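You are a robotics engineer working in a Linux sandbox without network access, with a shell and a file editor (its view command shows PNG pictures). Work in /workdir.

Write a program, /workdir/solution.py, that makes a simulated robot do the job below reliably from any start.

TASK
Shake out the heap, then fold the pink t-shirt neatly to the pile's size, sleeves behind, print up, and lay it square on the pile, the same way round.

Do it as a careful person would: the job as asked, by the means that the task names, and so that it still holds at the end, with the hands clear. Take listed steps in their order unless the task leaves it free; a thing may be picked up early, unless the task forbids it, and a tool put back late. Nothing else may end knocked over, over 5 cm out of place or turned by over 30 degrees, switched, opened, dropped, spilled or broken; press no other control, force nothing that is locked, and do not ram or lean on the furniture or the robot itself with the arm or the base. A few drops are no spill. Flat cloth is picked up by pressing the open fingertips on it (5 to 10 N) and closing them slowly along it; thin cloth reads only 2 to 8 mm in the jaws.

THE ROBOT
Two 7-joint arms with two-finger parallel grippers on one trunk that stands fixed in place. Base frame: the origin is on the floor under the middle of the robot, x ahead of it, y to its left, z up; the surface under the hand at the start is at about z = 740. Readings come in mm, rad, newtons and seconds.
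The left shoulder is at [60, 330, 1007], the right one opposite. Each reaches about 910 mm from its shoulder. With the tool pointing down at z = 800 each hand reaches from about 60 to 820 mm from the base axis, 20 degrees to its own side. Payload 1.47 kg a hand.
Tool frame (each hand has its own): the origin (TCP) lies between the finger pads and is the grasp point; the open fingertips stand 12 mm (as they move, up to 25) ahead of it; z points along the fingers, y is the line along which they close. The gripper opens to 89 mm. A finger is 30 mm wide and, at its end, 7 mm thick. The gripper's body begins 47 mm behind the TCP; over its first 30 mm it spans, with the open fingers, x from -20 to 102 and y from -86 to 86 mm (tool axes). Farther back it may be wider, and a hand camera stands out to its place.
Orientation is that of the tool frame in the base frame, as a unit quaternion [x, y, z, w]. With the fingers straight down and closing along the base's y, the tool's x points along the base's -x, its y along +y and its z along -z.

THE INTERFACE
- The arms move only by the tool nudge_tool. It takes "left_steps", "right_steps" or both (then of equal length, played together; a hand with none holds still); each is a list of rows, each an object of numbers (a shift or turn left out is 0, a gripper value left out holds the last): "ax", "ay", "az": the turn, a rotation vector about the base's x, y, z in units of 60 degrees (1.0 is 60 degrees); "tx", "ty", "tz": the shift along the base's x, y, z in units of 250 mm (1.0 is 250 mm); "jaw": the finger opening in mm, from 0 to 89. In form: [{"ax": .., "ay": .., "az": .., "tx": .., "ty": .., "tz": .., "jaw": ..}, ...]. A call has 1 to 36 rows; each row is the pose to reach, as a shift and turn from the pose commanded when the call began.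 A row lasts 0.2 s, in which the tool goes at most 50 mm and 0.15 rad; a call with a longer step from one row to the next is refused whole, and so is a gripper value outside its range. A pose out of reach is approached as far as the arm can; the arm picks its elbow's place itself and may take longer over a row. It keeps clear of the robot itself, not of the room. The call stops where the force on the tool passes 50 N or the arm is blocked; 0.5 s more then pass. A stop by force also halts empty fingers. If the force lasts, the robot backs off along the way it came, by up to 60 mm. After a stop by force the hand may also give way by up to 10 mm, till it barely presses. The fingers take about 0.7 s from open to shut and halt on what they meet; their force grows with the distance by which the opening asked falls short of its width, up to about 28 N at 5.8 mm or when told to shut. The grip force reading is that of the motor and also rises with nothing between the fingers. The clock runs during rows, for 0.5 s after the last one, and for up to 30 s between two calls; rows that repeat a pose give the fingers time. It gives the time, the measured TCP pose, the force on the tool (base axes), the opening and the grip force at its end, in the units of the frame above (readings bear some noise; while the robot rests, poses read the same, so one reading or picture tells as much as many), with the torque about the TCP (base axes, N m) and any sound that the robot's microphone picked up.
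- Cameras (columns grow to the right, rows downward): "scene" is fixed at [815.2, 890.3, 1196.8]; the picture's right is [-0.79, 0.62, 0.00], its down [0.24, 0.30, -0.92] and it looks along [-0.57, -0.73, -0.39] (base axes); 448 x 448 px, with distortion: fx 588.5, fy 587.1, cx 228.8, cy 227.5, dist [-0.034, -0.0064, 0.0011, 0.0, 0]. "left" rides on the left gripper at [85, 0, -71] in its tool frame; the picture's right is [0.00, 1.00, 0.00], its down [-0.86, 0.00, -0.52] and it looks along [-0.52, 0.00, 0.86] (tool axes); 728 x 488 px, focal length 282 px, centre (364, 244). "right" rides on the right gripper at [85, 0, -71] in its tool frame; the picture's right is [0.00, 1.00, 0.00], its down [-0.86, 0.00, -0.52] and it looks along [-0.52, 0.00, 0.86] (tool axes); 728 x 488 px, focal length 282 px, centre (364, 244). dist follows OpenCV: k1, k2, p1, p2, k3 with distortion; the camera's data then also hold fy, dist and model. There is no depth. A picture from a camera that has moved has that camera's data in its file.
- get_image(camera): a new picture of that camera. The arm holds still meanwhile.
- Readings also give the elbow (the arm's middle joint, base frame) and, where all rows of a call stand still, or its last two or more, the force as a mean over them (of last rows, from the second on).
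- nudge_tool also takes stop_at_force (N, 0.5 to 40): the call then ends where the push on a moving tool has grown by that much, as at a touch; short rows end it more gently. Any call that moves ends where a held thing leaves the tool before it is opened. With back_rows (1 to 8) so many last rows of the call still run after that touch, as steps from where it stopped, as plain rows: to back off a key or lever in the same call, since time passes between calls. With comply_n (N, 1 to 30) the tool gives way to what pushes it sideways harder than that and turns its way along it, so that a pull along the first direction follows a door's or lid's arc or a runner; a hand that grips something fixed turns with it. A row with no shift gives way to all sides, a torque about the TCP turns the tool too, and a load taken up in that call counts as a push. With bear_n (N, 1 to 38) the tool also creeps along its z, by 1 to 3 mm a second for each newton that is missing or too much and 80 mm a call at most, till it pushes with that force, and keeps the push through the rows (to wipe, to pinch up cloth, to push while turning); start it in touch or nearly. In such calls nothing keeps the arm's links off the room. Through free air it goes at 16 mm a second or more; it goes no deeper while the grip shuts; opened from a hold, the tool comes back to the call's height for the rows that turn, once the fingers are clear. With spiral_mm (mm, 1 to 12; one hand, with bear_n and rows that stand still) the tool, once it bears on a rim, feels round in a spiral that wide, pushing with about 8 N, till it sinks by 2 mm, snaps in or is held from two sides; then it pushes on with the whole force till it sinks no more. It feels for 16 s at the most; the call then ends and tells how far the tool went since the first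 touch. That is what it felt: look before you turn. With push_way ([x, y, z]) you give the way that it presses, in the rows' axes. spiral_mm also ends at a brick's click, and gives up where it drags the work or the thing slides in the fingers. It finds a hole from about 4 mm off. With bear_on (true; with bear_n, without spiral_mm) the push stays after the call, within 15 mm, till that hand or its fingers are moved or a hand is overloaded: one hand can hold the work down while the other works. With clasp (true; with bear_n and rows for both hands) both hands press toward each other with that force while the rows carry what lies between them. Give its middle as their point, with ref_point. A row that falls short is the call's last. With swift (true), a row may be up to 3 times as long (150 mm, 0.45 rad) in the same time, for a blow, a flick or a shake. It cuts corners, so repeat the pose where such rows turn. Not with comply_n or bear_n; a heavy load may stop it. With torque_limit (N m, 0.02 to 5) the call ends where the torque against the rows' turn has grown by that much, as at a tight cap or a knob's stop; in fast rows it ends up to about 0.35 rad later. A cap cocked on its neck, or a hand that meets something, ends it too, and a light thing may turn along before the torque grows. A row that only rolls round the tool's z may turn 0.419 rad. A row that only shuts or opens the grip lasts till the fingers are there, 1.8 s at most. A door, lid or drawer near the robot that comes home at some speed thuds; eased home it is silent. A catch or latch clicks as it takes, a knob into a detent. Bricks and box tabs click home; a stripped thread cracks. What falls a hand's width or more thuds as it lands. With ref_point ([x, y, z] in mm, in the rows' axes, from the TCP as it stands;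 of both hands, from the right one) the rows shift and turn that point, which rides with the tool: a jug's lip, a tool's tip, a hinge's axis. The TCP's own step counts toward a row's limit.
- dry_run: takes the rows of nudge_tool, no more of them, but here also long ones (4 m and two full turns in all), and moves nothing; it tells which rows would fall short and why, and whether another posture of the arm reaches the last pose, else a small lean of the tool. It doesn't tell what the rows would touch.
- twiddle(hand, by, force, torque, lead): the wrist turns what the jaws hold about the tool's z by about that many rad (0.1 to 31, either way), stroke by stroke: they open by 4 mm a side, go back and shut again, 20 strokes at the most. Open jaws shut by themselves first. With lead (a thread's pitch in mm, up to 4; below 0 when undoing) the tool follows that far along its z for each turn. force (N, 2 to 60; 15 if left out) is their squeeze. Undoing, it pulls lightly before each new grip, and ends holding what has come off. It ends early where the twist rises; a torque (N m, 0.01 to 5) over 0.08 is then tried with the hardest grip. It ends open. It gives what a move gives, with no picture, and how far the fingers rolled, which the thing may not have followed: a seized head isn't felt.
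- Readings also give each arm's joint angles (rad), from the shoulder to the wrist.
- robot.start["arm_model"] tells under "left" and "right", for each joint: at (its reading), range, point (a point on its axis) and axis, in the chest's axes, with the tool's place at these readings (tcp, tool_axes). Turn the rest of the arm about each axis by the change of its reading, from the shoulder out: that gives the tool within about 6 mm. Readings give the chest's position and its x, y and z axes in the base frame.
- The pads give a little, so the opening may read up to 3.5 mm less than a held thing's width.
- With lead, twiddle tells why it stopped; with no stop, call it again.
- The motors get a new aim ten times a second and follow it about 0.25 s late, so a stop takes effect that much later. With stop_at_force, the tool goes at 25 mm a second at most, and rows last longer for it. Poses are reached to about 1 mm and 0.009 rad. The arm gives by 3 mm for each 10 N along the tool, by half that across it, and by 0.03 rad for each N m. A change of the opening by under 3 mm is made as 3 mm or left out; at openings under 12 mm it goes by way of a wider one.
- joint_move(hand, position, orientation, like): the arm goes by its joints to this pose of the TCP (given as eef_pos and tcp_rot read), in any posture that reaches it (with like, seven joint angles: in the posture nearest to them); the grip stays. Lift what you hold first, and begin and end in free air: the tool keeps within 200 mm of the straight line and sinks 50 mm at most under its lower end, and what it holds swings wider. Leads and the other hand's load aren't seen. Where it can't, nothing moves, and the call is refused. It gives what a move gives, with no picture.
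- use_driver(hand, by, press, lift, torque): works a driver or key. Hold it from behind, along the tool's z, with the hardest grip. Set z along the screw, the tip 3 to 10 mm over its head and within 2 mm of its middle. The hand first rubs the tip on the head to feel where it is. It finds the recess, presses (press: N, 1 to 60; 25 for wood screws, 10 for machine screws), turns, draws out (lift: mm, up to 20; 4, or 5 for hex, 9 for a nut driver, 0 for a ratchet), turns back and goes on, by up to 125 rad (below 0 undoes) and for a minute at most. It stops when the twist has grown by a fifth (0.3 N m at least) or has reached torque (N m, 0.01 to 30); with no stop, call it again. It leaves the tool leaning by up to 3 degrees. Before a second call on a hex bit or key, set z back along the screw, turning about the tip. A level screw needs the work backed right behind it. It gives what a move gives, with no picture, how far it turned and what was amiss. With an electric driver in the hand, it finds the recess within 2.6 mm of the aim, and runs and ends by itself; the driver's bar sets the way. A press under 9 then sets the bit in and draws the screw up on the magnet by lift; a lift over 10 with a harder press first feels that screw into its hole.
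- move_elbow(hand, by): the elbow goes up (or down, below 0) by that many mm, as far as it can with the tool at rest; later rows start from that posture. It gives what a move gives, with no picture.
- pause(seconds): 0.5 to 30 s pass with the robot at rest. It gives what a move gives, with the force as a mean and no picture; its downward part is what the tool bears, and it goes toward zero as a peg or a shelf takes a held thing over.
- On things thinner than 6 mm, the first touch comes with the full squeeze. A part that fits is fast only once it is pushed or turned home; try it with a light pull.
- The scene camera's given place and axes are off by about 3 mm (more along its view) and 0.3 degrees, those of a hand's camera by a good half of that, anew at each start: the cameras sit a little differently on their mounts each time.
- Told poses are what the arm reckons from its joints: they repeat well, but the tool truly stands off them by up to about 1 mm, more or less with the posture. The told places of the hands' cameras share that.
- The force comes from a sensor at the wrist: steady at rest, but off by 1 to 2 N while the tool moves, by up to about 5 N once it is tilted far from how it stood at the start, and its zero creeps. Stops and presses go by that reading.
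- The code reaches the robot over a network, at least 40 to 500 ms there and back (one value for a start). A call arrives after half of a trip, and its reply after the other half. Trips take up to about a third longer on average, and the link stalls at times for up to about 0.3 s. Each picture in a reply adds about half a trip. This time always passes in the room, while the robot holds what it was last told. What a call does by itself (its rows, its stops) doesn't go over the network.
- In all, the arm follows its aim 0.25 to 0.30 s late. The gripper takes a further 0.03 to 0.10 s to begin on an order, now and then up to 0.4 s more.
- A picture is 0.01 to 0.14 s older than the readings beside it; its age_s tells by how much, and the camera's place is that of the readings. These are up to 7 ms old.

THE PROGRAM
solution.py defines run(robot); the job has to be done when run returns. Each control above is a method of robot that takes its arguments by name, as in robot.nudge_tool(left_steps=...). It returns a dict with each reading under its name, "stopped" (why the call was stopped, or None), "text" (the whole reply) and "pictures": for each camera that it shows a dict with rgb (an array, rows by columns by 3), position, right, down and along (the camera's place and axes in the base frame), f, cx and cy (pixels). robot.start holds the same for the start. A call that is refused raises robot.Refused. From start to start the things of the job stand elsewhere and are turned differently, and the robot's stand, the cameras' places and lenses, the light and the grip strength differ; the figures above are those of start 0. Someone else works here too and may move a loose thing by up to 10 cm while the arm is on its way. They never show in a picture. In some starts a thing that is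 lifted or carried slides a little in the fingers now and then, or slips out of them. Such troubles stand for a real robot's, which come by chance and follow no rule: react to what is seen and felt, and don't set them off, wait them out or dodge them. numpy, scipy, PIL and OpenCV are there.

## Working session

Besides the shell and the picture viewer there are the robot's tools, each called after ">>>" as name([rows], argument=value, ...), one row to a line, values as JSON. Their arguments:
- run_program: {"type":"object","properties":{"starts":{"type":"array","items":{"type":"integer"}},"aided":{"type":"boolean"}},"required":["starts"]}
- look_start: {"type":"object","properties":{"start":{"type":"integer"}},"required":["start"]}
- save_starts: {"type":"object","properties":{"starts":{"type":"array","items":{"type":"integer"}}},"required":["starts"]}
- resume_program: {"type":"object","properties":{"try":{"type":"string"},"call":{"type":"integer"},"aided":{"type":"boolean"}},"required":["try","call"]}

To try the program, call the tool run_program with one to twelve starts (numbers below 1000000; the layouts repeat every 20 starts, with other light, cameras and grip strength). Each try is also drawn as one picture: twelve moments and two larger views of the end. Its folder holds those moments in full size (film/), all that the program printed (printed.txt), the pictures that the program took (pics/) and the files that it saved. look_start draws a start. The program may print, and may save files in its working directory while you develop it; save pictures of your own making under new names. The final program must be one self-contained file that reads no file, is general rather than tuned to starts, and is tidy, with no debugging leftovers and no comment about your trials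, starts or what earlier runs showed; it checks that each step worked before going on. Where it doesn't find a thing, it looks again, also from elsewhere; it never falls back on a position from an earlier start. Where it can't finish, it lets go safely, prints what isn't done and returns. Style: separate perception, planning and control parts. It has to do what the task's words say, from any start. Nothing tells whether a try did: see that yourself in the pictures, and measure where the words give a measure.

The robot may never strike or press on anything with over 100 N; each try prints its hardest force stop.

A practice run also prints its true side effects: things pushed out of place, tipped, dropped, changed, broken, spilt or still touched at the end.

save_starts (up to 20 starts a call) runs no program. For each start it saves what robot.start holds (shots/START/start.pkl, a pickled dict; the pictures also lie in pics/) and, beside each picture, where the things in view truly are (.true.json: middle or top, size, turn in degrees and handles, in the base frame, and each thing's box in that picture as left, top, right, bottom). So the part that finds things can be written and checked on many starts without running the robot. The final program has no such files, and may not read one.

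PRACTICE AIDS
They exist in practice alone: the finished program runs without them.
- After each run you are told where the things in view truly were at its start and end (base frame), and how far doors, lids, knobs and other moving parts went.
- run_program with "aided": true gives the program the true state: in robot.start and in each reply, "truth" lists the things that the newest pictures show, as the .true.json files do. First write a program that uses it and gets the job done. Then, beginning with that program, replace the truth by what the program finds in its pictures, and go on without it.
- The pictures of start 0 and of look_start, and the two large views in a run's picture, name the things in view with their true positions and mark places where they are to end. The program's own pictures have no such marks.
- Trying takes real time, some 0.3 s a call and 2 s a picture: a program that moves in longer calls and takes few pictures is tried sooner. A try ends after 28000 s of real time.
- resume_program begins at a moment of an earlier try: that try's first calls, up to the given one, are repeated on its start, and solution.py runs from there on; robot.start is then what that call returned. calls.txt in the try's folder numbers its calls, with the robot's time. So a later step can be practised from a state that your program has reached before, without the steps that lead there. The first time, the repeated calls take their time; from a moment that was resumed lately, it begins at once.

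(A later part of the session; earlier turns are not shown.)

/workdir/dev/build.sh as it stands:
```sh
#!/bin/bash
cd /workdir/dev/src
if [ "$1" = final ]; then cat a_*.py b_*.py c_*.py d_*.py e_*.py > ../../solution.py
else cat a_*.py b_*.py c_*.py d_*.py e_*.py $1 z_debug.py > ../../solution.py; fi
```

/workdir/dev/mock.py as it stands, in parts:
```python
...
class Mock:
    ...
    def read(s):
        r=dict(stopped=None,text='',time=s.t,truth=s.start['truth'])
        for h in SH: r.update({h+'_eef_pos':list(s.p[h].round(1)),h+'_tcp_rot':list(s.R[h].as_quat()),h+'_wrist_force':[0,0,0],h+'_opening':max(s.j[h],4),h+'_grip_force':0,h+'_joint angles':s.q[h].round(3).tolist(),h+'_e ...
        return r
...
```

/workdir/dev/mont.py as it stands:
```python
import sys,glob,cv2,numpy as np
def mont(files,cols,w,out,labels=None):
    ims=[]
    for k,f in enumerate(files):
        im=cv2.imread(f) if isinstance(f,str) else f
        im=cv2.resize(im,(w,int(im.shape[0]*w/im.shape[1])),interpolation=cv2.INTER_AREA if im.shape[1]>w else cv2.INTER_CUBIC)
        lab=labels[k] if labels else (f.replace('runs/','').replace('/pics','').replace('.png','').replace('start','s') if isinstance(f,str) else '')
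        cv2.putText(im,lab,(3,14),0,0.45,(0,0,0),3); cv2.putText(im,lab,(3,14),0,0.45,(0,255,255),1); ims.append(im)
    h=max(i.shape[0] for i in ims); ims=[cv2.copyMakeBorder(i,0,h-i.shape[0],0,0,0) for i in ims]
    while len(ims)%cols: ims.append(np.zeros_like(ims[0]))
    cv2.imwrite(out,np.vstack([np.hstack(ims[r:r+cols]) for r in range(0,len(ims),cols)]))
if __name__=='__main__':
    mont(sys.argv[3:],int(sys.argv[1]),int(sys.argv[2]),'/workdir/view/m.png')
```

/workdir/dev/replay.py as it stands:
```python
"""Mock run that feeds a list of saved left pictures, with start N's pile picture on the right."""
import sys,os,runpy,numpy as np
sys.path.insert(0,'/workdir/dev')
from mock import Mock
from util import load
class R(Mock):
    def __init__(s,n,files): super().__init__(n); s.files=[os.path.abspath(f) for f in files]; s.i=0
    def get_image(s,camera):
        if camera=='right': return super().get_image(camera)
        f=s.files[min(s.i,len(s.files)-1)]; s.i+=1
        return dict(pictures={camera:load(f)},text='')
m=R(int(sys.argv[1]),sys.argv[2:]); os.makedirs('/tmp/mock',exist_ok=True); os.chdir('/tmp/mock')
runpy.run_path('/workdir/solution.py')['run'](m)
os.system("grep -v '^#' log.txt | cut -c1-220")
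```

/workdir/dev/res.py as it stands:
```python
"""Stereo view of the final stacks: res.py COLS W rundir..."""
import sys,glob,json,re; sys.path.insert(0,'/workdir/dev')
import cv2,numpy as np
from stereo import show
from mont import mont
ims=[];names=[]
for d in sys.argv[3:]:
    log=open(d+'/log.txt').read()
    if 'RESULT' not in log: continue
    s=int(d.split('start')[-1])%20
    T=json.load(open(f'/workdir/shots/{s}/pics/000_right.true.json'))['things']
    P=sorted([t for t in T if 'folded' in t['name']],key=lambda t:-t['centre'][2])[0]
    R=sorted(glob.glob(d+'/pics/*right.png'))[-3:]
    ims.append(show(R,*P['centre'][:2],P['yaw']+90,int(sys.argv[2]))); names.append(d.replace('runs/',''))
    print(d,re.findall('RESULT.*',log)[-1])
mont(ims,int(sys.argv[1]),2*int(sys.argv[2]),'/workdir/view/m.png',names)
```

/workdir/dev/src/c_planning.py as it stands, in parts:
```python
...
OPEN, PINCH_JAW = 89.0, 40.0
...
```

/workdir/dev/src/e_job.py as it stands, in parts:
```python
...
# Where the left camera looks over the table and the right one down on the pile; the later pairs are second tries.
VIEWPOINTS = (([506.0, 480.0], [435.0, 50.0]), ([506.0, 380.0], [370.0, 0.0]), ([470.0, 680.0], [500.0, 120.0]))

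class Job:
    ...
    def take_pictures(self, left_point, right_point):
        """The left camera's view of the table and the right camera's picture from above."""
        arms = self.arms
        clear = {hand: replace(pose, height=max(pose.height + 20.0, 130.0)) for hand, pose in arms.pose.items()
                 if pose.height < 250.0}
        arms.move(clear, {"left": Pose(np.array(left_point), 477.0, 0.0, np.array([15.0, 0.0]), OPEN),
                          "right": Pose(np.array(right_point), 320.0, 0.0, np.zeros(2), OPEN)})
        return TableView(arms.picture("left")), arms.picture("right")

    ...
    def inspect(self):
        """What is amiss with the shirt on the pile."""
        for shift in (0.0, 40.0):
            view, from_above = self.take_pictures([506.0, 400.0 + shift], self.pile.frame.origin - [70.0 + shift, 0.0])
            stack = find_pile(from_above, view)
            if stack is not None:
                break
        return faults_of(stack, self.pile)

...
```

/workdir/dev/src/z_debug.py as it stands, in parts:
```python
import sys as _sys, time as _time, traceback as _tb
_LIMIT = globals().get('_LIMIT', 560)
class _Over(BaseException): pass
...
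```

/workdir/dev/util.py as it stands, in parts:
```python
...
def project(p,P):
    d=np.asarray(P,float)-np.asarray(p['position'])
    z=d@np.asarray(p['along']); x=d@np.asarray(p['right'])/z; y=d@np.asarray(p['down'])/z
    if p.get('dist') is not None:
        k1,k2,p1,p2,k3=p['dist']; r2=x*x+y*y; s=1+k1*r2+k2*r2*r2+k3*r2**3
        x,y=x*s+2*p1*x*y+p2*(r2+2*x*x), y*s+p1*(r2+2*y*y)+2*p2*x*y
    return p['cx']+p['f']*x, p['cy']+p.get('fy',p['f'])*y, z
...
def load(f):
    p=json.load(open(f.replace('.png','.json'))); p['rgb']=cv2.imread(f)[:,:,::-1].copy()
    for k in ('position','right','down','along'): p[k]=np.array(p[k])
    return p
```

```bash
cd /workdir; cut -c1-230 runs/018*/log.txt | sed 's/q\[[^]]*\]//g'; python3 dev/res.py 1 480 runs/018*
```

```text
#1 t=227.2 r=3 look | L5 [499,480,1240] F[-0.6,-0.2,0.8] j88.7  | R5 [435,50,1086] F[0.4,-0.2,0.3] j88.7 
#2 t=227.2 r=2 look PIC1 left {'own_corners': [[484.0, 571.0, 742.0], [460.0, 306.0, 741.0], [434.0, 284.0, 764.0], [400.0, 590.0, 744.0]], 'neck': [492.0, 409.0, 742.0], 'lies_open': 0.48, 'top_z': 775.0}
#3 t=227.2 r=2 look PIC2 right 
STEP place t=227 fit=0.53 hem=0.71 [] Half(frame=Frame(origin=array([306.07482802, 420.64424999]), way=-1.2573488273945221), length=np.float64(199.2082395145581))
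#4 t=232.8 r=7 place/pinch | L20 [475,366,929] F[0.3,0.0,0.7] j58.9  | R20 [339,282,898] F[0.4,-0.5,0.2] j58.0 
#5 t=235.6 r=11 place/pinch | L7 [470,337,788] F[-0.1,-1.0,0.8] j51.7  | R7 [314,342,791] F[0.4,-0.2,0.1] j50.8 
#6 t=237.5 r=14 place/pinch | R1 [314,342,769] F[0.1,-0.2,1.4] j50.0 
#7 t=239.4 r=24 place/pinch | L1 [472,336,768] F[0.2,-1.1,3.2] j49.7 
#8 t=246.7 r=95 place/pinch | L4 [472,338,770] F[0.0,0.9,6.9] j6.5  | R4 [315,343,771] F[0.3,-0.7,3.6] j5.9 
#9 t=253.2 r=66 place/carry | L22 [529,18,1124] F[0.2,-0.5,0.2] j6.5  | R22 [381,-4,1122] F[0.3,-0.1,0.6] j4.9 
#10 t=258.0 r=51 place/carry | L17 [504,227,928] F[-0.1,-0.8,0.3] j6.5  | R17 [353,205,928] F[0.3,-0.1,0.7] j4.9 
#11 t=261.0 r=34 place/carry | L12 [531,16,830] F[-0.3,-0.2,0.4] j6.5  | R12 [381,-6,829] F[0.5,0.1,0.9] j4.9 
#12 t=262.2 r=14 let_go/set_jaws | L1 [531,16,829] F[-0.3,-0.4,0.3] j39.6  | R1 [381,-6,829] F[0.4,-0.2,0.8] j40.0 
#13 t=267.8 r=17 _insp/inspect | L22 [505,325,1171] F[0.1,-0.2,0.7] j77.6  | R22 [387,53,1045] F[0.3,-0.1,0.6] j79.9 
#14 t=269.6 r=3 _insp/inspect | L5 [499,402,1240] F[-0.1,-0.4,0.5] j86.4  | R5 [389,68,1084] F[0.0,-0.4,1.1] j87.1 
#15 t=269.6 r=2 _insp/inspect PIC3 left {'own_corners': [[515.0, 110.0, 782.0], [531.0, 28.0, 782.0], [462.0, 97.0, 790.0], [477.0, 74.0, 782.0]], 'neck': [548.0, 64.0, 787.0], 'lies_open': 0.31, 'top_z': 819.0}
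#16 t=269.6 r=1 _insp/inspect PIC4 right 
PILE [458.4, 69.0] 7.5 [188.0, 167.0] 44.7
RESULT [] h 26 turn -3.2 print [7.0, 2.0] lo [-100.0, -88.0] hi [82.0, 104.0]
#17 t=271.1 r=2 _insp | R2 [388,128,1084] F[0.5,-0.1,0.5] j87.1 
#18 t=271.1 r=1 _insp PIC5 right 
#19 t=273.2 r=3 _insp | R3 [389,9,1084] F[0.3,-0.3,0.6] j87.1 
#20 t=273.2 r=1 _insp PIC6 right 
The shirt lies folded on the pile.
runs/018_start1 RESULT [] h 26 turn -3.2 print [7.0, 2.0] lo [-100.0, -88.0] hi [82.0, 104.0]
```

View /workdir/view/m.png

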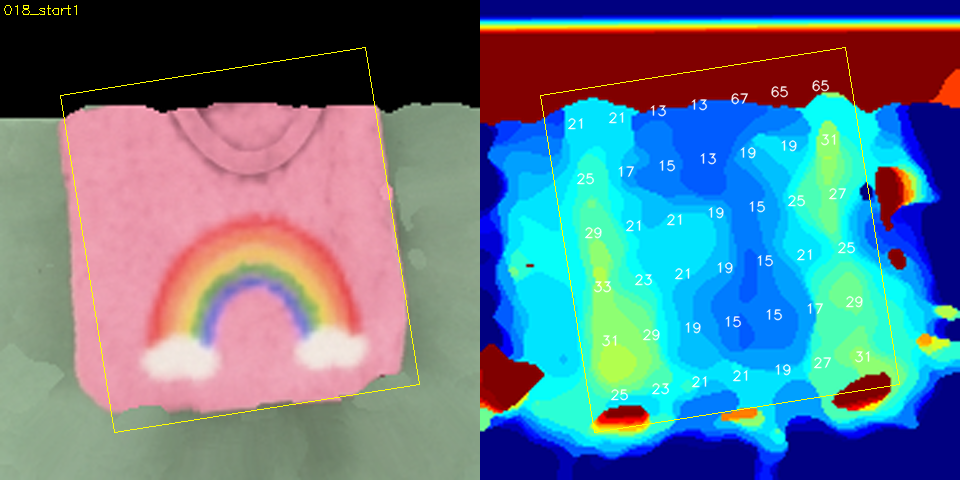

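```bash
cd /workdir; cat > dev/crop.py <<'EOF'
"""crop.py COLS W x y z half files... : raw crops around a 3D point"""
import sys; sys.path.insert(0,'/workdir/dev')
from util import *
from mont import mont
cols,w=int(sys.argv[1]),int(sys.argv[2]); P=np.array(list(map(float,sys.argv[3:6]))); half=float(sys.argv[6]); ims=[]
for f in sys.argv[7:]:
    p=load(f); u,v,d=project(p,P); r=half*p['f']/d
    M=np.array([[w/(2*r),0,w/2-u*w/(2*r)],[0,w/(2*r),w/2-v*w/(2*r)]])
    ims.append(cv2.warpAffine(p['rgb'][:,:,::-1].copy(),M,(w,w),flags=cv2.INTER_CUBIC))
mont(ims,cols,w,'/workdir/view/m.png',[f[5:].replace('/pics','') for f in sys.argv[7:]])
EOF
ls runs/018*/pics/*.png runs/018*/film; python3 dev/crop.py 3 520 455 70 790 150 $(ls runs/018*/pics/*left.png | tail -1) $(ls runs/018*/pics/*right.png | tail -2)
```

```text
runs/018_start1/pics/104_left.png
runs/018_start1/pics/105_right.png
runs/018_start1/pics/120_left.png
runs/018_start1/pics/121_right.png
runs/018_start1/pics/123_right.png
runs/018_start1/pics/125_right.png

runs/018_start1/film:
00_221s.png
01_221s.png
02_233s.png
03_233s.png
04_233s.png
05_247s.png
06_247s.png
07_261s.png
08_261s.png
09_261s.png
10_273s.png
11_273s.png
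```

View /workdir/view/m.png

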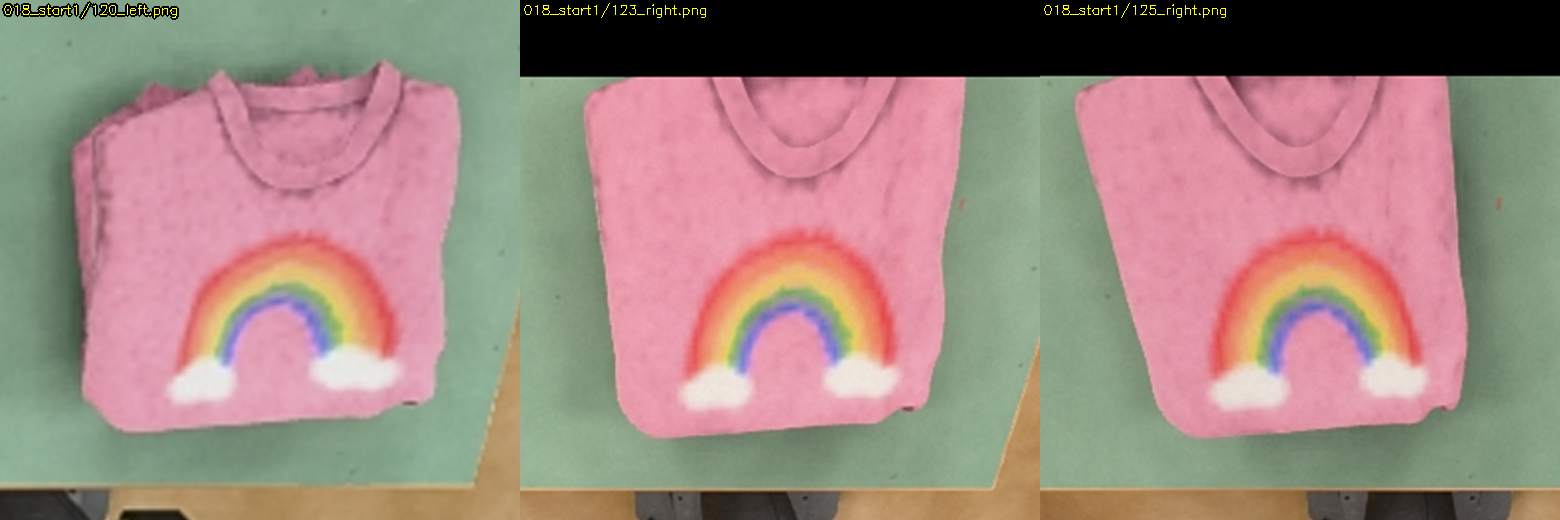

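View /workdir/runs/018_start1/film.png

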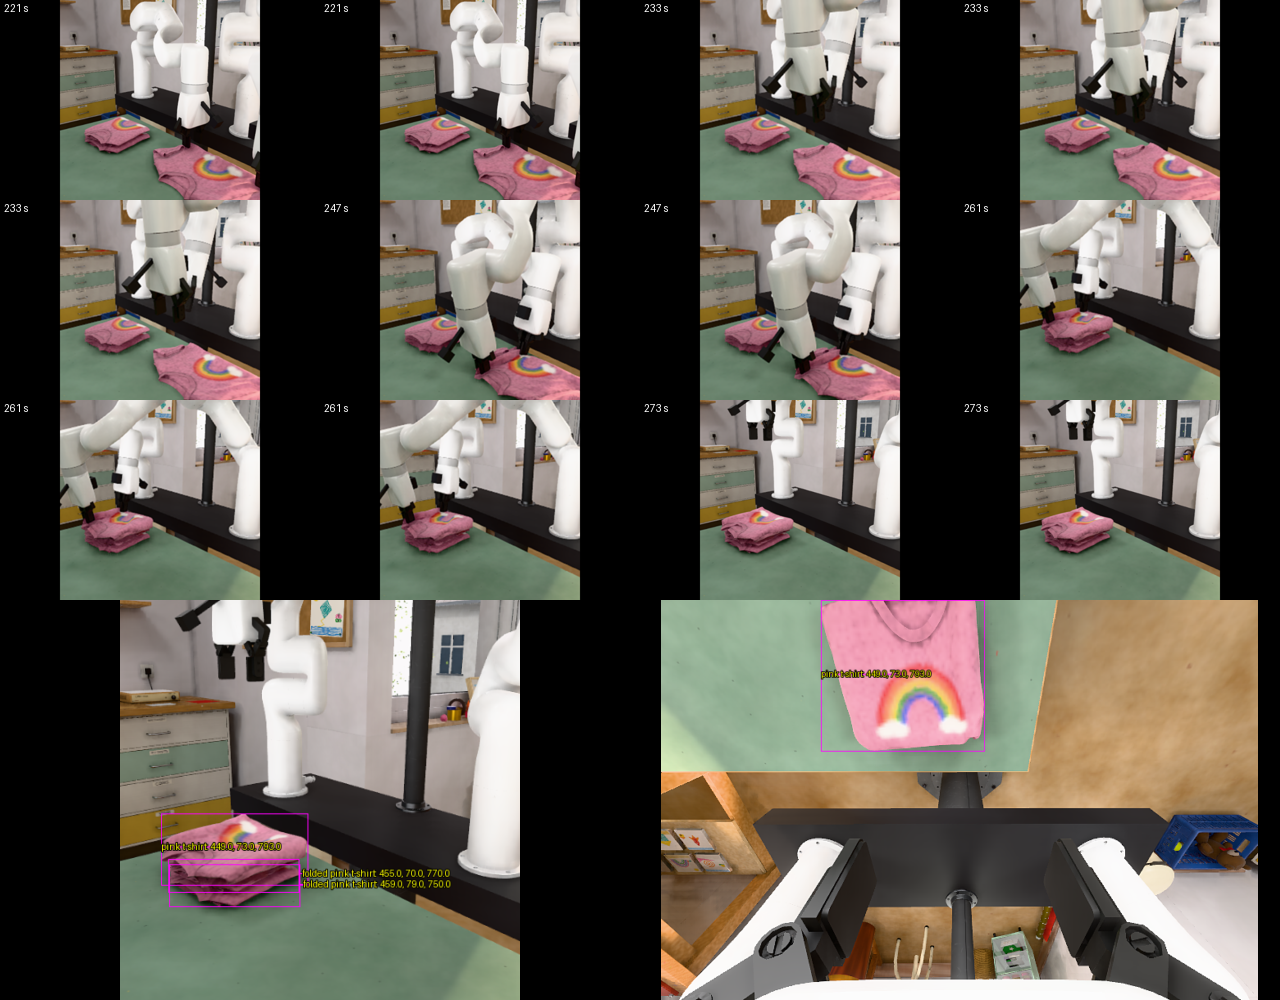

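```bash
cd /workdir; python3 - <<'PY'
p='dev/src/e_job.py'; s=open(p).read()
s=s.replace("VIEWPOINTS = (([506.0, 480.0], [435.0, 50.0]), ([506.0, 380.0], [370.0, 0.0]), ([470.0, 680.0], [500.0, 120.0]))",
"VIEWPOINTS = (([506.0, 480.0], [420.0, 50.0]), ([506.0, 380.0], [350.0, -20.0]), ([470.0, 680.0], [520.0, 120.0]))\nLOOKING_LEAN = np.array([15.0, 0.0])")
s=s.replace("477.0, 0.0, np.array([15.0, 0.0]), OPEN)","477.0, 0.0, LOOKING_LEAN, OPEN)").replace("320.0, 0.0, np.zeros(2), OPEN)","350.0, 0.0, LOOKING_LEAN, OPEN)")
s=s.replace("self.pile.frame.origin - [70.0 + shift, 0.0]","self.pile.frame.origin - [57.0 - shift, 0.0]")
open(p,'w').write(s)
PY
sed -i "s/'_LIMIT', 560/'_LIMIT', 330/" dev/src/z_debug.py; dev/build.sh; P=runs/008_start1/pics; for n in 0 4 8 16 18 19; do python3 dev/replay.py $n $(ls runs/008_start{0,4,8}/pics/004_left.png | sed -n "$(( n==4 ? 2 : n==8 ? 3 : 1 ))p") $P/020_left.png $P/039_left.png runs/013_start1/pics/{074,091,102}_left.png 2>&1 | grep -E "REACH|CRASH|Error|Not done|PILE" | cut -c1-100 | tr '\n' ';'; echo; done
```

```text
PILE [495.6, 74.9] -7.5 [189.0, 170.0] 37.0;
PILE [446.5, 28.4] 17.6 [187.0, 172.0] 38.9;
PILE [441.1, 12.5] 12.0 [190.0, 179.0] 32.2;
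PILE [462.0, 18.0] 18.4 [210.0, 195.0] -1.5;
PILE [415.0, 81.2] -0.3 [182.0, 166.0] 43.4;
PILE [502.4, 77.1] -36.6 [175.0, 157.0] 59.3;
```

>>> run_program(starts=[0,2,3,4,6,7,8,9,13,16,18,19], aided=true)

```text
start 0: the program ran to its end; ended at 387 s after 133 calls; force stops 0; side effects: none; picture: runs/019_start0/film.png
truly, at the start (base frame, mm): pink t-shirt middle [530.0, 390.0, 765.0], its own corners (two of the hem, then the upper outer ends) [[517.0, 361.0, 741.0], [546.0, 286.0, 741.0], [504.0, 313.0, 745.0], [540.0, 450.0, 748.0]], the middle of its top edge [452.0, 316.0, 742.0], 25% lying open; folded pink t-shirt middle [501.0, 77.0, 770.0], turned -98.0 degrees; folded pink t-shirt middle [506.0, 81.0, 750.0], turned -101.0 degrees
truly, at the end (base frame, mm): pink t-shirt middle [542.0, 481.0, 746.0], its own corners (two of the hem, then the upper outer ends) [[322.0, 452.0, 745.0], [435.0, 682.0, 742.0], [686.0, 553.0, 741.0], [528.0, 281.0, 741.0]], the middle of its top edge [692.0, 399.0, 742.0], 88% lying open; folded pink t-shirt middle [501.0, 77.0, 770.0], turned -98.0 degrees; folded pink t-shirt middle [506.0, 81.0, 750.0], turned -101.0 degrees

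start 2: the program ran to its end; ended at 232 s after 83 calls; force stops 0; side effects: none; picture: runs/019_start2/film.png
truly, at the start (base frame, mm): pink t-shirt middle [536.0, 381.0, 765.0], its own corners (two of the hem, then the upper outer ends) [[505.0, 377.0, 741.0], [456.0, 313.0, 741.0], [457.0, 362.0, 745.0], [592.0, 404.0, 748.0]], the middle of its top edge [432.0, 409.0, 742.0], 25% lying open; folded pink t-shirt middle [429.0, 29.0, 770.0], turned -95.0 degrees; folded pink t-shirt middle [434.0, 34.0, 750.0], turned -98.0 degrees
truly, at the end (base frame, mm): pink t-shirt middle [422.0, 33.0, 794.0], its own corners (two of the hem, then the upper outer ends) [[509.0, 41.0, 782.0], [465.0, -27.0, 795.0], [443.0, 63.0, 795.0], [439.0, 15.0, 782.0]], the middle of its top edge [517.0, 6.0, 785.0], 28% lying open; folded pink t-shirt middle [429.0, 29.0, 770.0], turned -95.0 degrees; folded pink t-shirt middle [434.0, 34.0, 750.0], turned -98.0 degrees

start 3: the program ran to its end; ended at 394 s after 133 calls; force stops 0; side effects: tee is still touched; picture: runs/019_start3/film.png
truly, at the start (base frame, mm): pink t-shirt middle [516.0, 376.0, 763.0], its own corners (two of the hem, then the upper outer ends) [[427.0, 393.0, 742.0], [468.0, 311.0, 755.0], [533.0, 274.0, 750.0], [524.0, 483.0, 741.0]], the middle of its top edge [601.0, 303.0, 753.0], 24% lying open; folded pink t-shirt middle [509.0, 62.0, 770.0], turned -84.0 degrees; folded pink t-shirt middle [515.0, 70.0, 750.0], turned -87.0 degrees
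truly, at the end (base frame, mm): pink t-shirt middle [444.0, 342.0, 957.0], its own corners (two of the hem, then the upper outer ends) [[536.0, 375.0, 867.0], [489.0, 335.0, 1068.0], [486.0, 295.0, 974.0], [464.0, 362.0, 782.0]], the middle of its top edge [491.0, 365.0, 1018.0], 11% lying open; folded pink t-shirt middle [509.0, 62.0, 770.0], turned -84.0 degrees; folded pink t-shirt middle [515.0, 70.0, 750.0], turned -87.0 degrees
CRASH Setback('a move was stopped: None')

start 4: the program ran to its end; ended at 220 s after 84 calls; force stops 0; side effects: none; picture: runs/019_start4/film.png
truly, at the start (base frame, mm): pink t-shirt middle [520.0, 390.0, 765.0], its own corners (two of the hem, then the upper outer ends) [[537.0, 364.0, 741.0], [616.0, 348.0, 741.0], [571.0, 327.0, 745.0], [474.0, 430.0, 748.0]], the middle of its top edge [540.0, 284.0, 742.0], 25% lying open; folded pink t-shirt middle [450.0, 31.0, 770.0], turned -73.0 degrees; folded pink t-shirt middle [453.0, 41.0, 750.0], turned -76.0 degrees
truly, at the end (base frame, mm): pink t-shirt middle [441.0, 30.0, 794.0], its own corners (two of the hem, then the upper outer ends) [[505.0, 66.0, 782.0], [534.0, 12.0, 782.0], [450.0, 67.0, 790.0], [470.0, 18.0, 782.0]], the middle of its top edge [538.0, 41.0, 784.0], 29% lying open; folded pink t-shirt middle [450.0, 31.0, 770.0], turned -73.0 degrees; folded pink t-shirt middle [453.0, 41.0, 750.0], turned -76.0 degrees

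start 6: the program ran to its end; ended at 338 s after 113 calls; force stops 0; side effects: none; picture: runs/019_start6/film.png
truly, at the start (base frame, mm): pink t-shirt middle [525.0, 390.0, 763.0], its own corners (two of the hem, then the upper outer ends) [[579.0, 463.0, 742.0], [487.0, 461.0, 755.0], [426.0, 419.0, 750.0], [618.0, 336.0, 741.0]], the middle of its top edge [423.0, 345.0, 753.0], 24% lying open; folded pink t-shirt middle [496.0, 95.0, 770.0], turned -107.0 degrees; folded pink t-shirt middle [500.0, 97.0, 750.0], turned -110.0 degrees
truly, at the end (base frame, mm): pink t-shirt middle [485.0, 513.0, 746.0], its own corners (two of the hem, then the upper outer ends) [[587.0, 311.0, 742.0], [684.0, 559.0, 742.0], [498.0, 755.0, 754.0], [334.0, 340.0, 747.0]], the middle of its top edge [476.0, 523.0, 746.0], 71% lying open; folded pink t-shirt middle [496.0, 95.0, 770.0], turned -107.0 degrees; folded pink t-shirt middle [500.0, 97.0, 750.0], turned -110.0 degrees

start 7: the program ran to its end; ended at 260 s after 93 calls; force stops 0; side effects: none; picture: runs/019_start7/film.png
truly, at the start (base frame, mm): pink t-shirt middle [515.0, 385.0, 765.0], its own corners (two of the hem, then the upper outer ends) [[544.0, 373.0, 741.0], [618.0, 405.0, 741.0], [593.0, 363.0, 745.0], [455.0, 392.0, 748.0]], the middle of its top edge [593.0, 310.0, 742.0], 25% lying open; folded pink t-shirt middle [445.0, 41.0, 770.0], turned -88.0 degrees; folded pink t-shirt middle [451.0, 46.0, 750.0], turned -90.0 degrees
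truly, at the end (base frame, mm): pink t-shirt middle [446.0, 41.0, 794.0], its own corners (two of the hem, then the upper outer ends) [[531.0, 74.0, 782.0], [515.0, 12.0, 782.0], [463.0, 66.0, 787.0], [465.0, 32.0, 782.0]], the middle of its top edge [541.0, 28.0, 785.0], 29% lying open; folded pink t-shirt middle [445.0, 41.0, 770.0], turned -88.0 degrees; folded pink t-shirt middle [451.0, 46.0, 750.0], turned -90.0 degrees

start 8: the program ran to its end; ended at 538 s after 222 calls; force stops 0; side effects: none; picture: runs/019_start8/film.png
truly, at the start (base frame, mm): pink t-shirt middle [535.0, 382.0, 763.0], its own corners (two of the hem, then the upper outer ends) [[615.0, 338.0, 742.0], [600.0, 429.0, 755.0], [550.0, 484.0, 750.0], [495.0, 282.0, 741.0]], the middle of its top edge [475.0, 476.0, 753.0], 24% lying open; folded pink t-shirt middle [447.0, 12.0, 770.0], turned -80.0 degrees; folded pink t-shirt middle [451.0, 22.0, 750.0], turned -82.0 degrees
truly, at the end (base frame, mm): pink t-shirt middle [394.0, 425.0, 748.0], its own corners (two of the hem, then the upper outer ends) [[491.0, 562.0, 742.0], [453.0, 278.0, 748.0], [403.0, 244.0, 742.0], [431.0, 570.0, 742.0]], the middle of its top edge [493.0, 428.0, 747.0], 51% lying open; folded pink t-shirt middle [447.0, 12.0, 770.0], turned -80.0 degrees; folded pink t-shirt middle [451.0, 22.0, 750.0], turned -82.0 degrees

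start 9: the program ran to its end; ended at 336 s after 113 calls; force stops 0; side effects: none; picture: runs/019_start9/film.png
truly, at the start (base frame, mm): pink t-shirt middle [518.0, 388.0, 765.0], its own corners (two of the hem, then the upper outer ends) [[540.0, 366.0, 741.0], [620.0, 364.0, 741.0], [580.0, 335.0, 745.0], [466.0, 420.0, 748.0]], the middle of its top edge [557.0, 288.0, 742.0], 25% lying open; folded pink t-shirt middle [450.0, 79.0, 770.0], turned -111.0 degrees; folded pink t-shirt middle [453.0, 81.0, 750.0], turned -114.0 degrees
truly, at the end (base frame, mm): pink t-shirt middle [454.0, 466.0, 746.0], its own corners (two of the hem, then the upper outer ends) [[555.0, 270.0, 742.0], [654.0, 529.0, 752.0], [455.0, 706.0, 753.0], [326.0, 293.0, 749.0]], the middle of its top edge [456.0, 476.0, 746.0], 68% lying open; folded pink t-shirt middle [450.0, 79.0, 770.0], turned -111.0 degrees; folded pink t-shirt middle [453.0, 81.0, 750.0], turned -114.0 degrees

start 13: the program ran to its end; ended at 224 s after 81 calls; force stops 0; side effects: none; picture: runs/019_start13/film.png
truly, at the start (base frame, mm): pink t-shirt middle [518.0, 389.0, 765.0], its own corners (two of the hem, then the upper outer ends) [[539.0, 365.0, 741.0], [619.0, 358.0, 741.0], [577.0, 332.0, 745.0], [469.0, 424.0, 748.0]], the middle of its top edge [551.0, 286.0, 742.0], 25% lying open; folded pink t-shirt middle [524.0, 71.0, 770.0], turned -109.0 degrees; folded pink t-shirt middle [527.0, 74.0, 750.0], turned -112.0 degrees
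truly, at the end (base frame, mm): pink t-shirt middle [512.0, 79.0, 793.0], its own corners (two of the hem, then the upper outer ends) [[597.0, 81.0, 782.0], [559.0, 42.0, 785.0], [548.0, 106.0, 790.0], [522.0, 41.0, 782.0]], the middle of its top edge [611.0, 38.0, 787.0], 29% lying open; folded pink t-shirt middle [524.0, 71.0, 770.0], turned -109.0 degrees; folded pink t-shirt middle [527.0, 74.0, 750.0], turned -112.0 degrees

start 16: the program ran to its end; ended at 373 s after 133 calls; force stops 0; side effects: tee is still touched; picture: runs/019_start16/film.png
truly, at the start (base frame, mm): pink t-shirt middle [516.0, 377.0, 763.0], its own corners (two of the hem, then the upper outer ends) [[430.0, 408.0, 742.0], [458.0, 321.0, 755.0], [516.0, 274.0, 750.0], [540.0, 482.0, 741.0]], the middle of its top edge [588.0, 293.0, 753.0], 24% lying open; folded pink t-shirt middle [456.0, 22.0, 770.0], turned -72.0 degrees; folded pink t-shirt middle [459.0, 32.0, 750.0], turned -74.0 degrees
truly, at the end (base frame, mm): pink t-shirt middle [438.0, 341.0, 928.0], its own corners (two of the hem, then the upper outer ends) [[513.0, 341.0, 829.0], [485.0, 329.0, 1019.0], [478.0, 303.0, 936.0], [442.0, 377.0, 756.0]], the middle of its top edge [500.0, 358.0, 976.0], 11% lying open; folded pink t-shirt middle [456.0, 22.0, 770.0], turned -72.0 degrees; folded pink t-shirt middle [459.0, 32.0, 750.0], turned -74.0 degrees
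CRASH Setback('a move was stopped: None')

start 18: the program ran to its end; ended at 367 s after 129 calls; force stops 1, the hardest at 50 N; side effects: none; picture: runs/019_start18/film.png
truly, at the start (base frame, mm): pink t-shirt middle [533.0, 388.0, 765.0], its own corners (two of the hem, then the upper outer ends) [[512.0, 364.0, 741.0], [516.0, 284.0, 741.0], [484.0, 322.0, 745.0], [561.0, 441.0, 748.0]], the middle of its top edge [435.0, 342.0, 742.0], 25% lying open; folded pink t-shirt middle [419.0, 81.0, 770.0], turned -90.0 degrees; folded pink t-shirt middle [425.0, 86.0, 750.0], turned -92.0 degrees
truly, at the end (base frame, mm): pink t-shirt middle [431.0, 439.0, 747.0], its own corners (two of the hem, then the upper outer ends) [[453.0, 673.0, 753.0], [517.0, 450.0, 754.0], [307.0, 281.0, 741.0], [632.0, 438.0, 745.0]], the middle of its top edge [449.0, 288.0, 748.0], 61% lying open; folded pink t-shirt middle [419.0, 81.0, 770.0], turned -90.0 degrees; folded pink t-shirt middle [425.0, 86.0, 750.0], turned -92.0 degrees

start 19: the program ran to its end; ended at 209 s after 78 calls; force stops 0; side effects: tee is still touched; picture: runs/019_start19/film.png
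truly, at the start (base frame, mm): pink t-shirt middle [514.0, 380.0, 765.0], its own corners (two of the hem, then the upper outer ends) [[545.0, 383.0, 741.0], [597.0, 444.0, 741.0], [594.0, 395.0, 745.0], [457.0, 359.0, 748.0]], the middle of its top edge [617.0, 347.0, 742.0], 24% lying open; folded pink t-shirt middle [517.0, 80.0, 770.0], turned -126.0 degrees; folded pink t-shirt middle [518.0, 84.0, 750.0], turned -129.0 degrees
truly, at the end (base frame, mm): pink t-shirt middle [457.0, 234.0, 985.0], its own corners (two of the hem, then the upper outer ends) [[550.0, 250.0, 878.0], [486.0, 218.0, 1067.0], [488.0, 183.0, 983.0], [470.0, 271.0, 818.0]], the middle of its top edge [514.0, 235.0, 1039.0], 12% lying open; folded pink t-shirt middle [517.0, 80.0, 770.0], turned -126.0 degrees; folded pink t-shirt middle [518.0, 84.0, 750.0], turned -129.0 degrees
CRASH Setback('a move was stopped: None')
```

```bash
cd /workdir; cat > dev/sum.sh <<'EOF'
#!/bin/bash
cd /workdir; for d in $(ls -d runs/$1_start* | sort -t t -k3 -n -V); do echo -n "${d#runs/}: "; grep -E "^STEP|^Starting|^OVER|^RESULT|^Not done|^CRASH" $d/log.txt | sed -E 's/STEP ([a-z]+) t=([0-9]+) fit=0?(\.[0-9]+) hem=0?(\.[0-9]+).*/\1(\3,\4)/; s/Starting afresh: /!/' | cut -c1-110 | tr '\n' ' '; echo; done
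EOF
chmod +x dev/sum.sh; dev/sum.sh 019; for s in 3 16 19 18 8; do echo == $s; grep -E "STOP|TEXT" runs/019_start$s/log.txt | cut -c1-420 | head -4; done
```

```text
== 3
#131 t=391.9 r=36 place/carry | L23 [477,340,1103] F[0.1,0.1,-0.1] j5.3 q[1.4,-0.1,-1.4,1.6,-0.1,1.7,0.0] | R23 [318,333,1121] F[-0.2,-0.2,-0.1] j3.4 q[1.3,0.6,-0.1,1.0,-0.2,1.2,-1.8] TEXT ['left hand out of reach, approached as far as the arm can: row 12 (row 12: the arm would meet the other arm; short by 19.0 mm and 0.0 rad)']
#133 t=393.9 r=5 put_down | R22 [318,333,1121] F[-0.2,-0.3,0.0] j39.5 q[1.3,0.6,-0.1,1.0,-0.2,1.2,-1.8] TEXT ['right hand out of reach, approached as far as the arm can: row 1 (row 1: the arm would meet the other arm; short by 40.0 mm and 0.0 rad)']
== 16
#131 t=371.0 r=29 place/carry | L24 [477,338,1067] F[0.4,-0.1,-0.9] j6.1 q[1.3,-0.1,-1.2,1.8,-0.1,1.6,0.0] | R24 [313,335,1073] F[0.7,-0.4,3.7] j4.0 q[1.1,0.6,0.3,1.0,-0.4,1.2,-1.7] STOP stopped in row 12 (left hand): the arm was blocked (arm near the other arm); the commanded pose is now the measured one TEXT ['stops so far: 1']
#132 t=372.0 r=8 put_down/set_jaws | R1 [314,335,1066] F[1.1,0.2,0.4] j40.1 q[1.1,0.6,0.3,1.0,-0.4,1.2,-1.7] TEXT ['stops so far: 1']
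#133 t=373.0 r=6 put_down | R22 [313,334,1072] F[1.3,-0.2,0.9] j40.1 q[1.1,0.6,0.3,1.0,-0.4,1.2,-1.7] TEXT ['right hand out of reach, approached as far as the arm can: row 1 (row 1: the arm would meet the other arm; short by 34.0 mm and 0.0 rad)', 'stops so far: 1']
== 19
#65 t=176.6 r=3 place/pinch | L7 [471,381,851] F[-0.1,0.1,0.2] j49.5 q[0.0,0.1,-0.2,2.2,0.0,1.0,-0.1] | R7 [315,376,851] F[0.6,-0.2,-0.2] j49.5 q[1.3,1.3,0.2,0.4,-0.7,1.4,-1.6] TEXT ['right hand out of reach, approached as far as the arm can: row 5 (row 5: the arm is stretched; short by 6.0 mm and 0.035 rad)']
#66 t=178.5 r=3 look | L21 [471,381,893] F[-0.1,0.0,0.4] j49.5 q[0.0,0.1,-0.2,2.2,-0.0,1.1,-0.1] | R21 [315,374,872] F[0.7,-0.1,-0.4] j49.5 q[1.3,1.3,0.2,0.4,-0.7,1.4,-1.6] TEXT ['right hand out of reach, approached as far as the arm can: row 1 (row 1: the arm is stretched; short by 20.0 mm and 0.0 rad)']
#76 t=206.6 r=61 place/carry | L24 [492,225,1118] F[-0.1,0.1,-0.2] j6.8 q[0.2,0.0,0.0,1.6,0.0,1.7,-0.0] | R24 [356,250,1115] F[1.2,-0.2,-0.2] j4.0 q[1.4,0.4,-0.3,1.2,-0.1,1.2,-1.7] TEXT ['left hand out of reach, approached as far as the arm can: row 17 (row 17: the arm would meet the other arm; short by 4.0 mm and 0.0 rad)']
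#78 t=208.9 r=8 put_down | R22 [356,250,1120] F[0.9,-0.1,-0.3] j40.0 q[1.4,0.4,-0.3,1.2,-0.1,1.2,-1.7] TEXT ['right hand out of reach, approached as far as the arm can: row 1 (row 1: the arm would meet the other arm; short by 35.0 mm and 0.0 rad)']
== 18
#20 t=61.7 r=74 spread/shake_out/pull_taut | L5 [544,703,1251] F[-0.2,0.2,-0.5] j5.7 q[-0.3,0.3,-0.5,1.1,0.2,1.4,0.5] STOP stopped in row 4 (right hand): the held thing left the tool; the commanded pose is now the measured one
#46 t=139.4 r=25 spread/shake_out/pull_taut | L2 [561,750,1251] F[-0.3,0.6,0.1] j2.9 q[-0.2,0.4,-0.8,1.0,0.4,1.3,0.4] STOP stopped in row 2 (right hand): the held thing left the tool; the commanded pose is now the measured one
#96 t=282.6 r=16 spread/shake_out/pull_taut | L1 [562,753,1251] F[-0.3,0.6,0.3] j0.0 q[2.0,-0.4,-2.4,1.0,-0.4,1.3,0.7] STOP stopped in row 1 (left hand): the held thing left the tool; the commanded pose is now the measured one
#126 t=361.9 r=6 let_go/set_jaws | L1 [474,691,780] F[-0.5,0.1,-0.2] j40.0 q[1.8,-0.7,-2.4,1.9,-0.6,0.8,0.9] | R1 [341,311,781] F[-0.5,-0.8,0.1] j40.0 q[0.9,1.0,0.4,1.1,-0.4,1.0,0.1] STOP stopped in row 1 (right hand): the force on the tool passed its limit at 50 N (the readings are from after the stop); the commanded pose is now the me TEXT ['stops so far: 1, the hardest at 50 N']
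== 8
#51 t=145.5 r=6 spread/shake_out/pinch | L12 [694,394,880] F[-0.2,0.2,-3.9] j39.2 q[-0.8,1.0,1.1,1.4,-0.9,1.3,0.4] | R12 [315,314,868] F[-0.3,-0.9,-2.0] j39.6 q[1.2,0.8,0.1,1.2,-0.3,1.1,1.2] STOP stopped in row 11 (left hand): the arm was blocked (arm near the other arm); the commanded pose is now the measured one TEXT ['left hand out of reach, approached as far as the arm can: row 10 (row 10: the arm would meet the 
#52 t=147.1 r=3 put_down/let_go/set_jaws | L1 [696,393,884] F[0.4,-0.3,-0.3] j39.6 q[-0.8,0.9,1.1,1.4,-0.9,1.3,0.4] | R1 [316,313,872] F[0.3,-0.2,0.2] j39.6 q[1.2,0.8,0.1,1.2,-0.3,1.1,1.2] TEXT ['stops so far: 1']
#53 t=150.6 r=4 look | L10 [500,480,1245] F[0.3,0.3,-0.3] j88.8 q[-1.9,0.6,2.1,1.4,-0.6,1.7,0.1] | R10 [416,51,1116] F[0.1,-0.2,0.4] j88.8 q[0.9,0.0,0.0,1.7,-0.2,1.3,1.0] TEXT ['stops so far: 1']
#56 t=154.2 r=5 spread/shake_out/pinch | L12 [692,391,887] F[-0.8,-1.7,-2.6] j39.6 q[-0.8,0.9,1.1,1.4,-0.8,1.3,0.4] | R12 [318,311,872] F[1.3,-0.6,-2.6] j40.0 q[1.2,0.8,0.1,1.1,-0.3,1.1,1.3] STOP stopped in row 11 (left hand): the arm was blocked (arm near the other arm); the commanded pose is now the measured one TEXT ['left hand out of reach, approached as far as the arm can: row 10 (row 10: the arm would meet the sort: options '-nV' are incompatible
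```

```bash
cd /workdir; sed -i 's/sort -t t -k3 -n -V/sort -V/' dev/sum.sh; dev/sum.sh 019 | sed 's/!a move was stopped: /!/g' | cut -c1-520; python3 dev/res.py 2 380 runs/019_start{2,4,7,13}
```

```text
019_start0: draw(.26,.59) stretch(.36,.65) turn(.68,.93) hem(.48,.82) !the cloth has left the fingers draw(.33,.73) stretch(.39,.61) cuffs(.73,.64) turn(.70,.90) turn(.68,.89) turn(.68,.87) hem(.47,.84) turn(.92,.94) OVER 
019_start2: draw(.26,.59) stretch(.36,.65) turn(.70,.94) hem(.48,.85) halve(.92,.93) place(.55,.65) RESULT ['it does not lie square with its print up'] OVER 
019_start3: draw(.26,.54) stretch(.27,.49) draw(.37,.71) stretch(.40,.62) cuffs(.75,.63) turn(.71,.90) hem(.53,.91) turn(.88,.94) hem(.54,.92) halve(.87,.98) place(.58,.70) !None 
019_start4: draw(.26,.59) stretch(.35,.76) turn(.66,.95) hem(.51,.86) halve(.90,.93) place(.54,.66) RESULT ['it does not lie square with its print up'] OVER 
019_start6: draw(.26,.55) stretch(.38,.67) !the cloth has left the fingers draw(.25,.57) stretch(.36,.69) !the cloth has left the fingers draw(.27,.54) stretch(.40,.66) draw(.56,.82) stretch(.34,.66) cuffs(.71,.67) turn(.74,.95) OVER 
019_start7: draw(.26,.60) stretch(.48,.66) cuffs(.67,.72) turn(.66,.93) hem(.50,.88) halve(.90,.89) place(.55,.64) RESULT [] h 33 turn -3.4 print [18.0, 1.0] lo [-92.0, -87.0] hi [99.0, 89.0] 
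019_start8: draw(.26,.54) stretch(.41,.61) draw(.46,.65) stretch(.37,.72) cuffs(.89,.70) !stopped in row 11 (left hand): the arm was blocked (arm near the other arm); the commande cuffs(.89,.70) !stopped in row 11 (left hand): the arm was blocked (arm near the other arm); the commande cuffs(.89,.69) !None cuffs(.89,.70) !None cuffs(.89,.70) !None cuffs(.89,.70) !None cuffs(.89,.69) !None draw(.89,.69) stretch(.50,.72) turn(.69,.92) hem(.47,.84) halve(.90,.93) place(.56,.65) !stopped in row 2 (left hand): the arm wa
019_start9: draw(.26,.59) stretch(.52,.67) turn(.66,.92) hem(.50,.92) halve(.93,.94) place(.53,.67) !None draw(.23,.49) stretch(.43,.63) cuffs(.72,.70) turn(.70,.96) OVER 
019_start13: draw(.26,.58) stretch(.36,.69) turn(.66,.93) hem(.50,.89) halve(.90,.98) place(.54,.70) RESULT [] h 38 turn -0.9 print [11.0, 7.0] lo [-101.0, -79.0] hi [98.0, 88.0] 
019_start16: draw(.26,.55) stretch(.28,.49) draw(.44,.70) stretch(.43,.65) cuffs(.73,.64) turn(.72,.94) hem(.51,.86) turn(.92,.94) hem(.58,.89) halve(.88,.92) place(.55,.74) !stopped in row 12 (left hand): the arm was blocked (arm near the other arm); the commande 
019_start18: draw(.26,.59) stretch(.32,.74) !the cloth has left the fingers draw(.23,.54) stretch(.43,.63) !the cloth has left the fingers draw(.35,.73) stretch(.39,.61) draw(.58,.71) stretch(.57,.64) !the cloth has left the fingers draw(.20,.55) stretch(.39,.67) !stopped in row 1 (right hand): the force on the tool passed its limit at 50 N (the readin cuffs(.64,.70) OVER 
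019_start19: draw(.26,.59) stretch(.47,.67) turn(.66,.89) hem(.50,.88) halve(.89,.91) place(.54,.67) !None !None place(.54,.67) !None 
runs/019_start2 RESULT ['it does not lie square with its print up']
runs/019_start4 RESULT ['it does not lie square with its print up']
runs/019_start7 RESULT [] h 33 turn -3.4 print [18.0, 1.0] lo [-92.0, -87.0] hi [99.0, 89.0]
runs/019_start13 RESULT [] h 38 turn -0.9 print [11.0, 7.0] lo [-101.0, -79.0] hi [98.0, 88.0]
```

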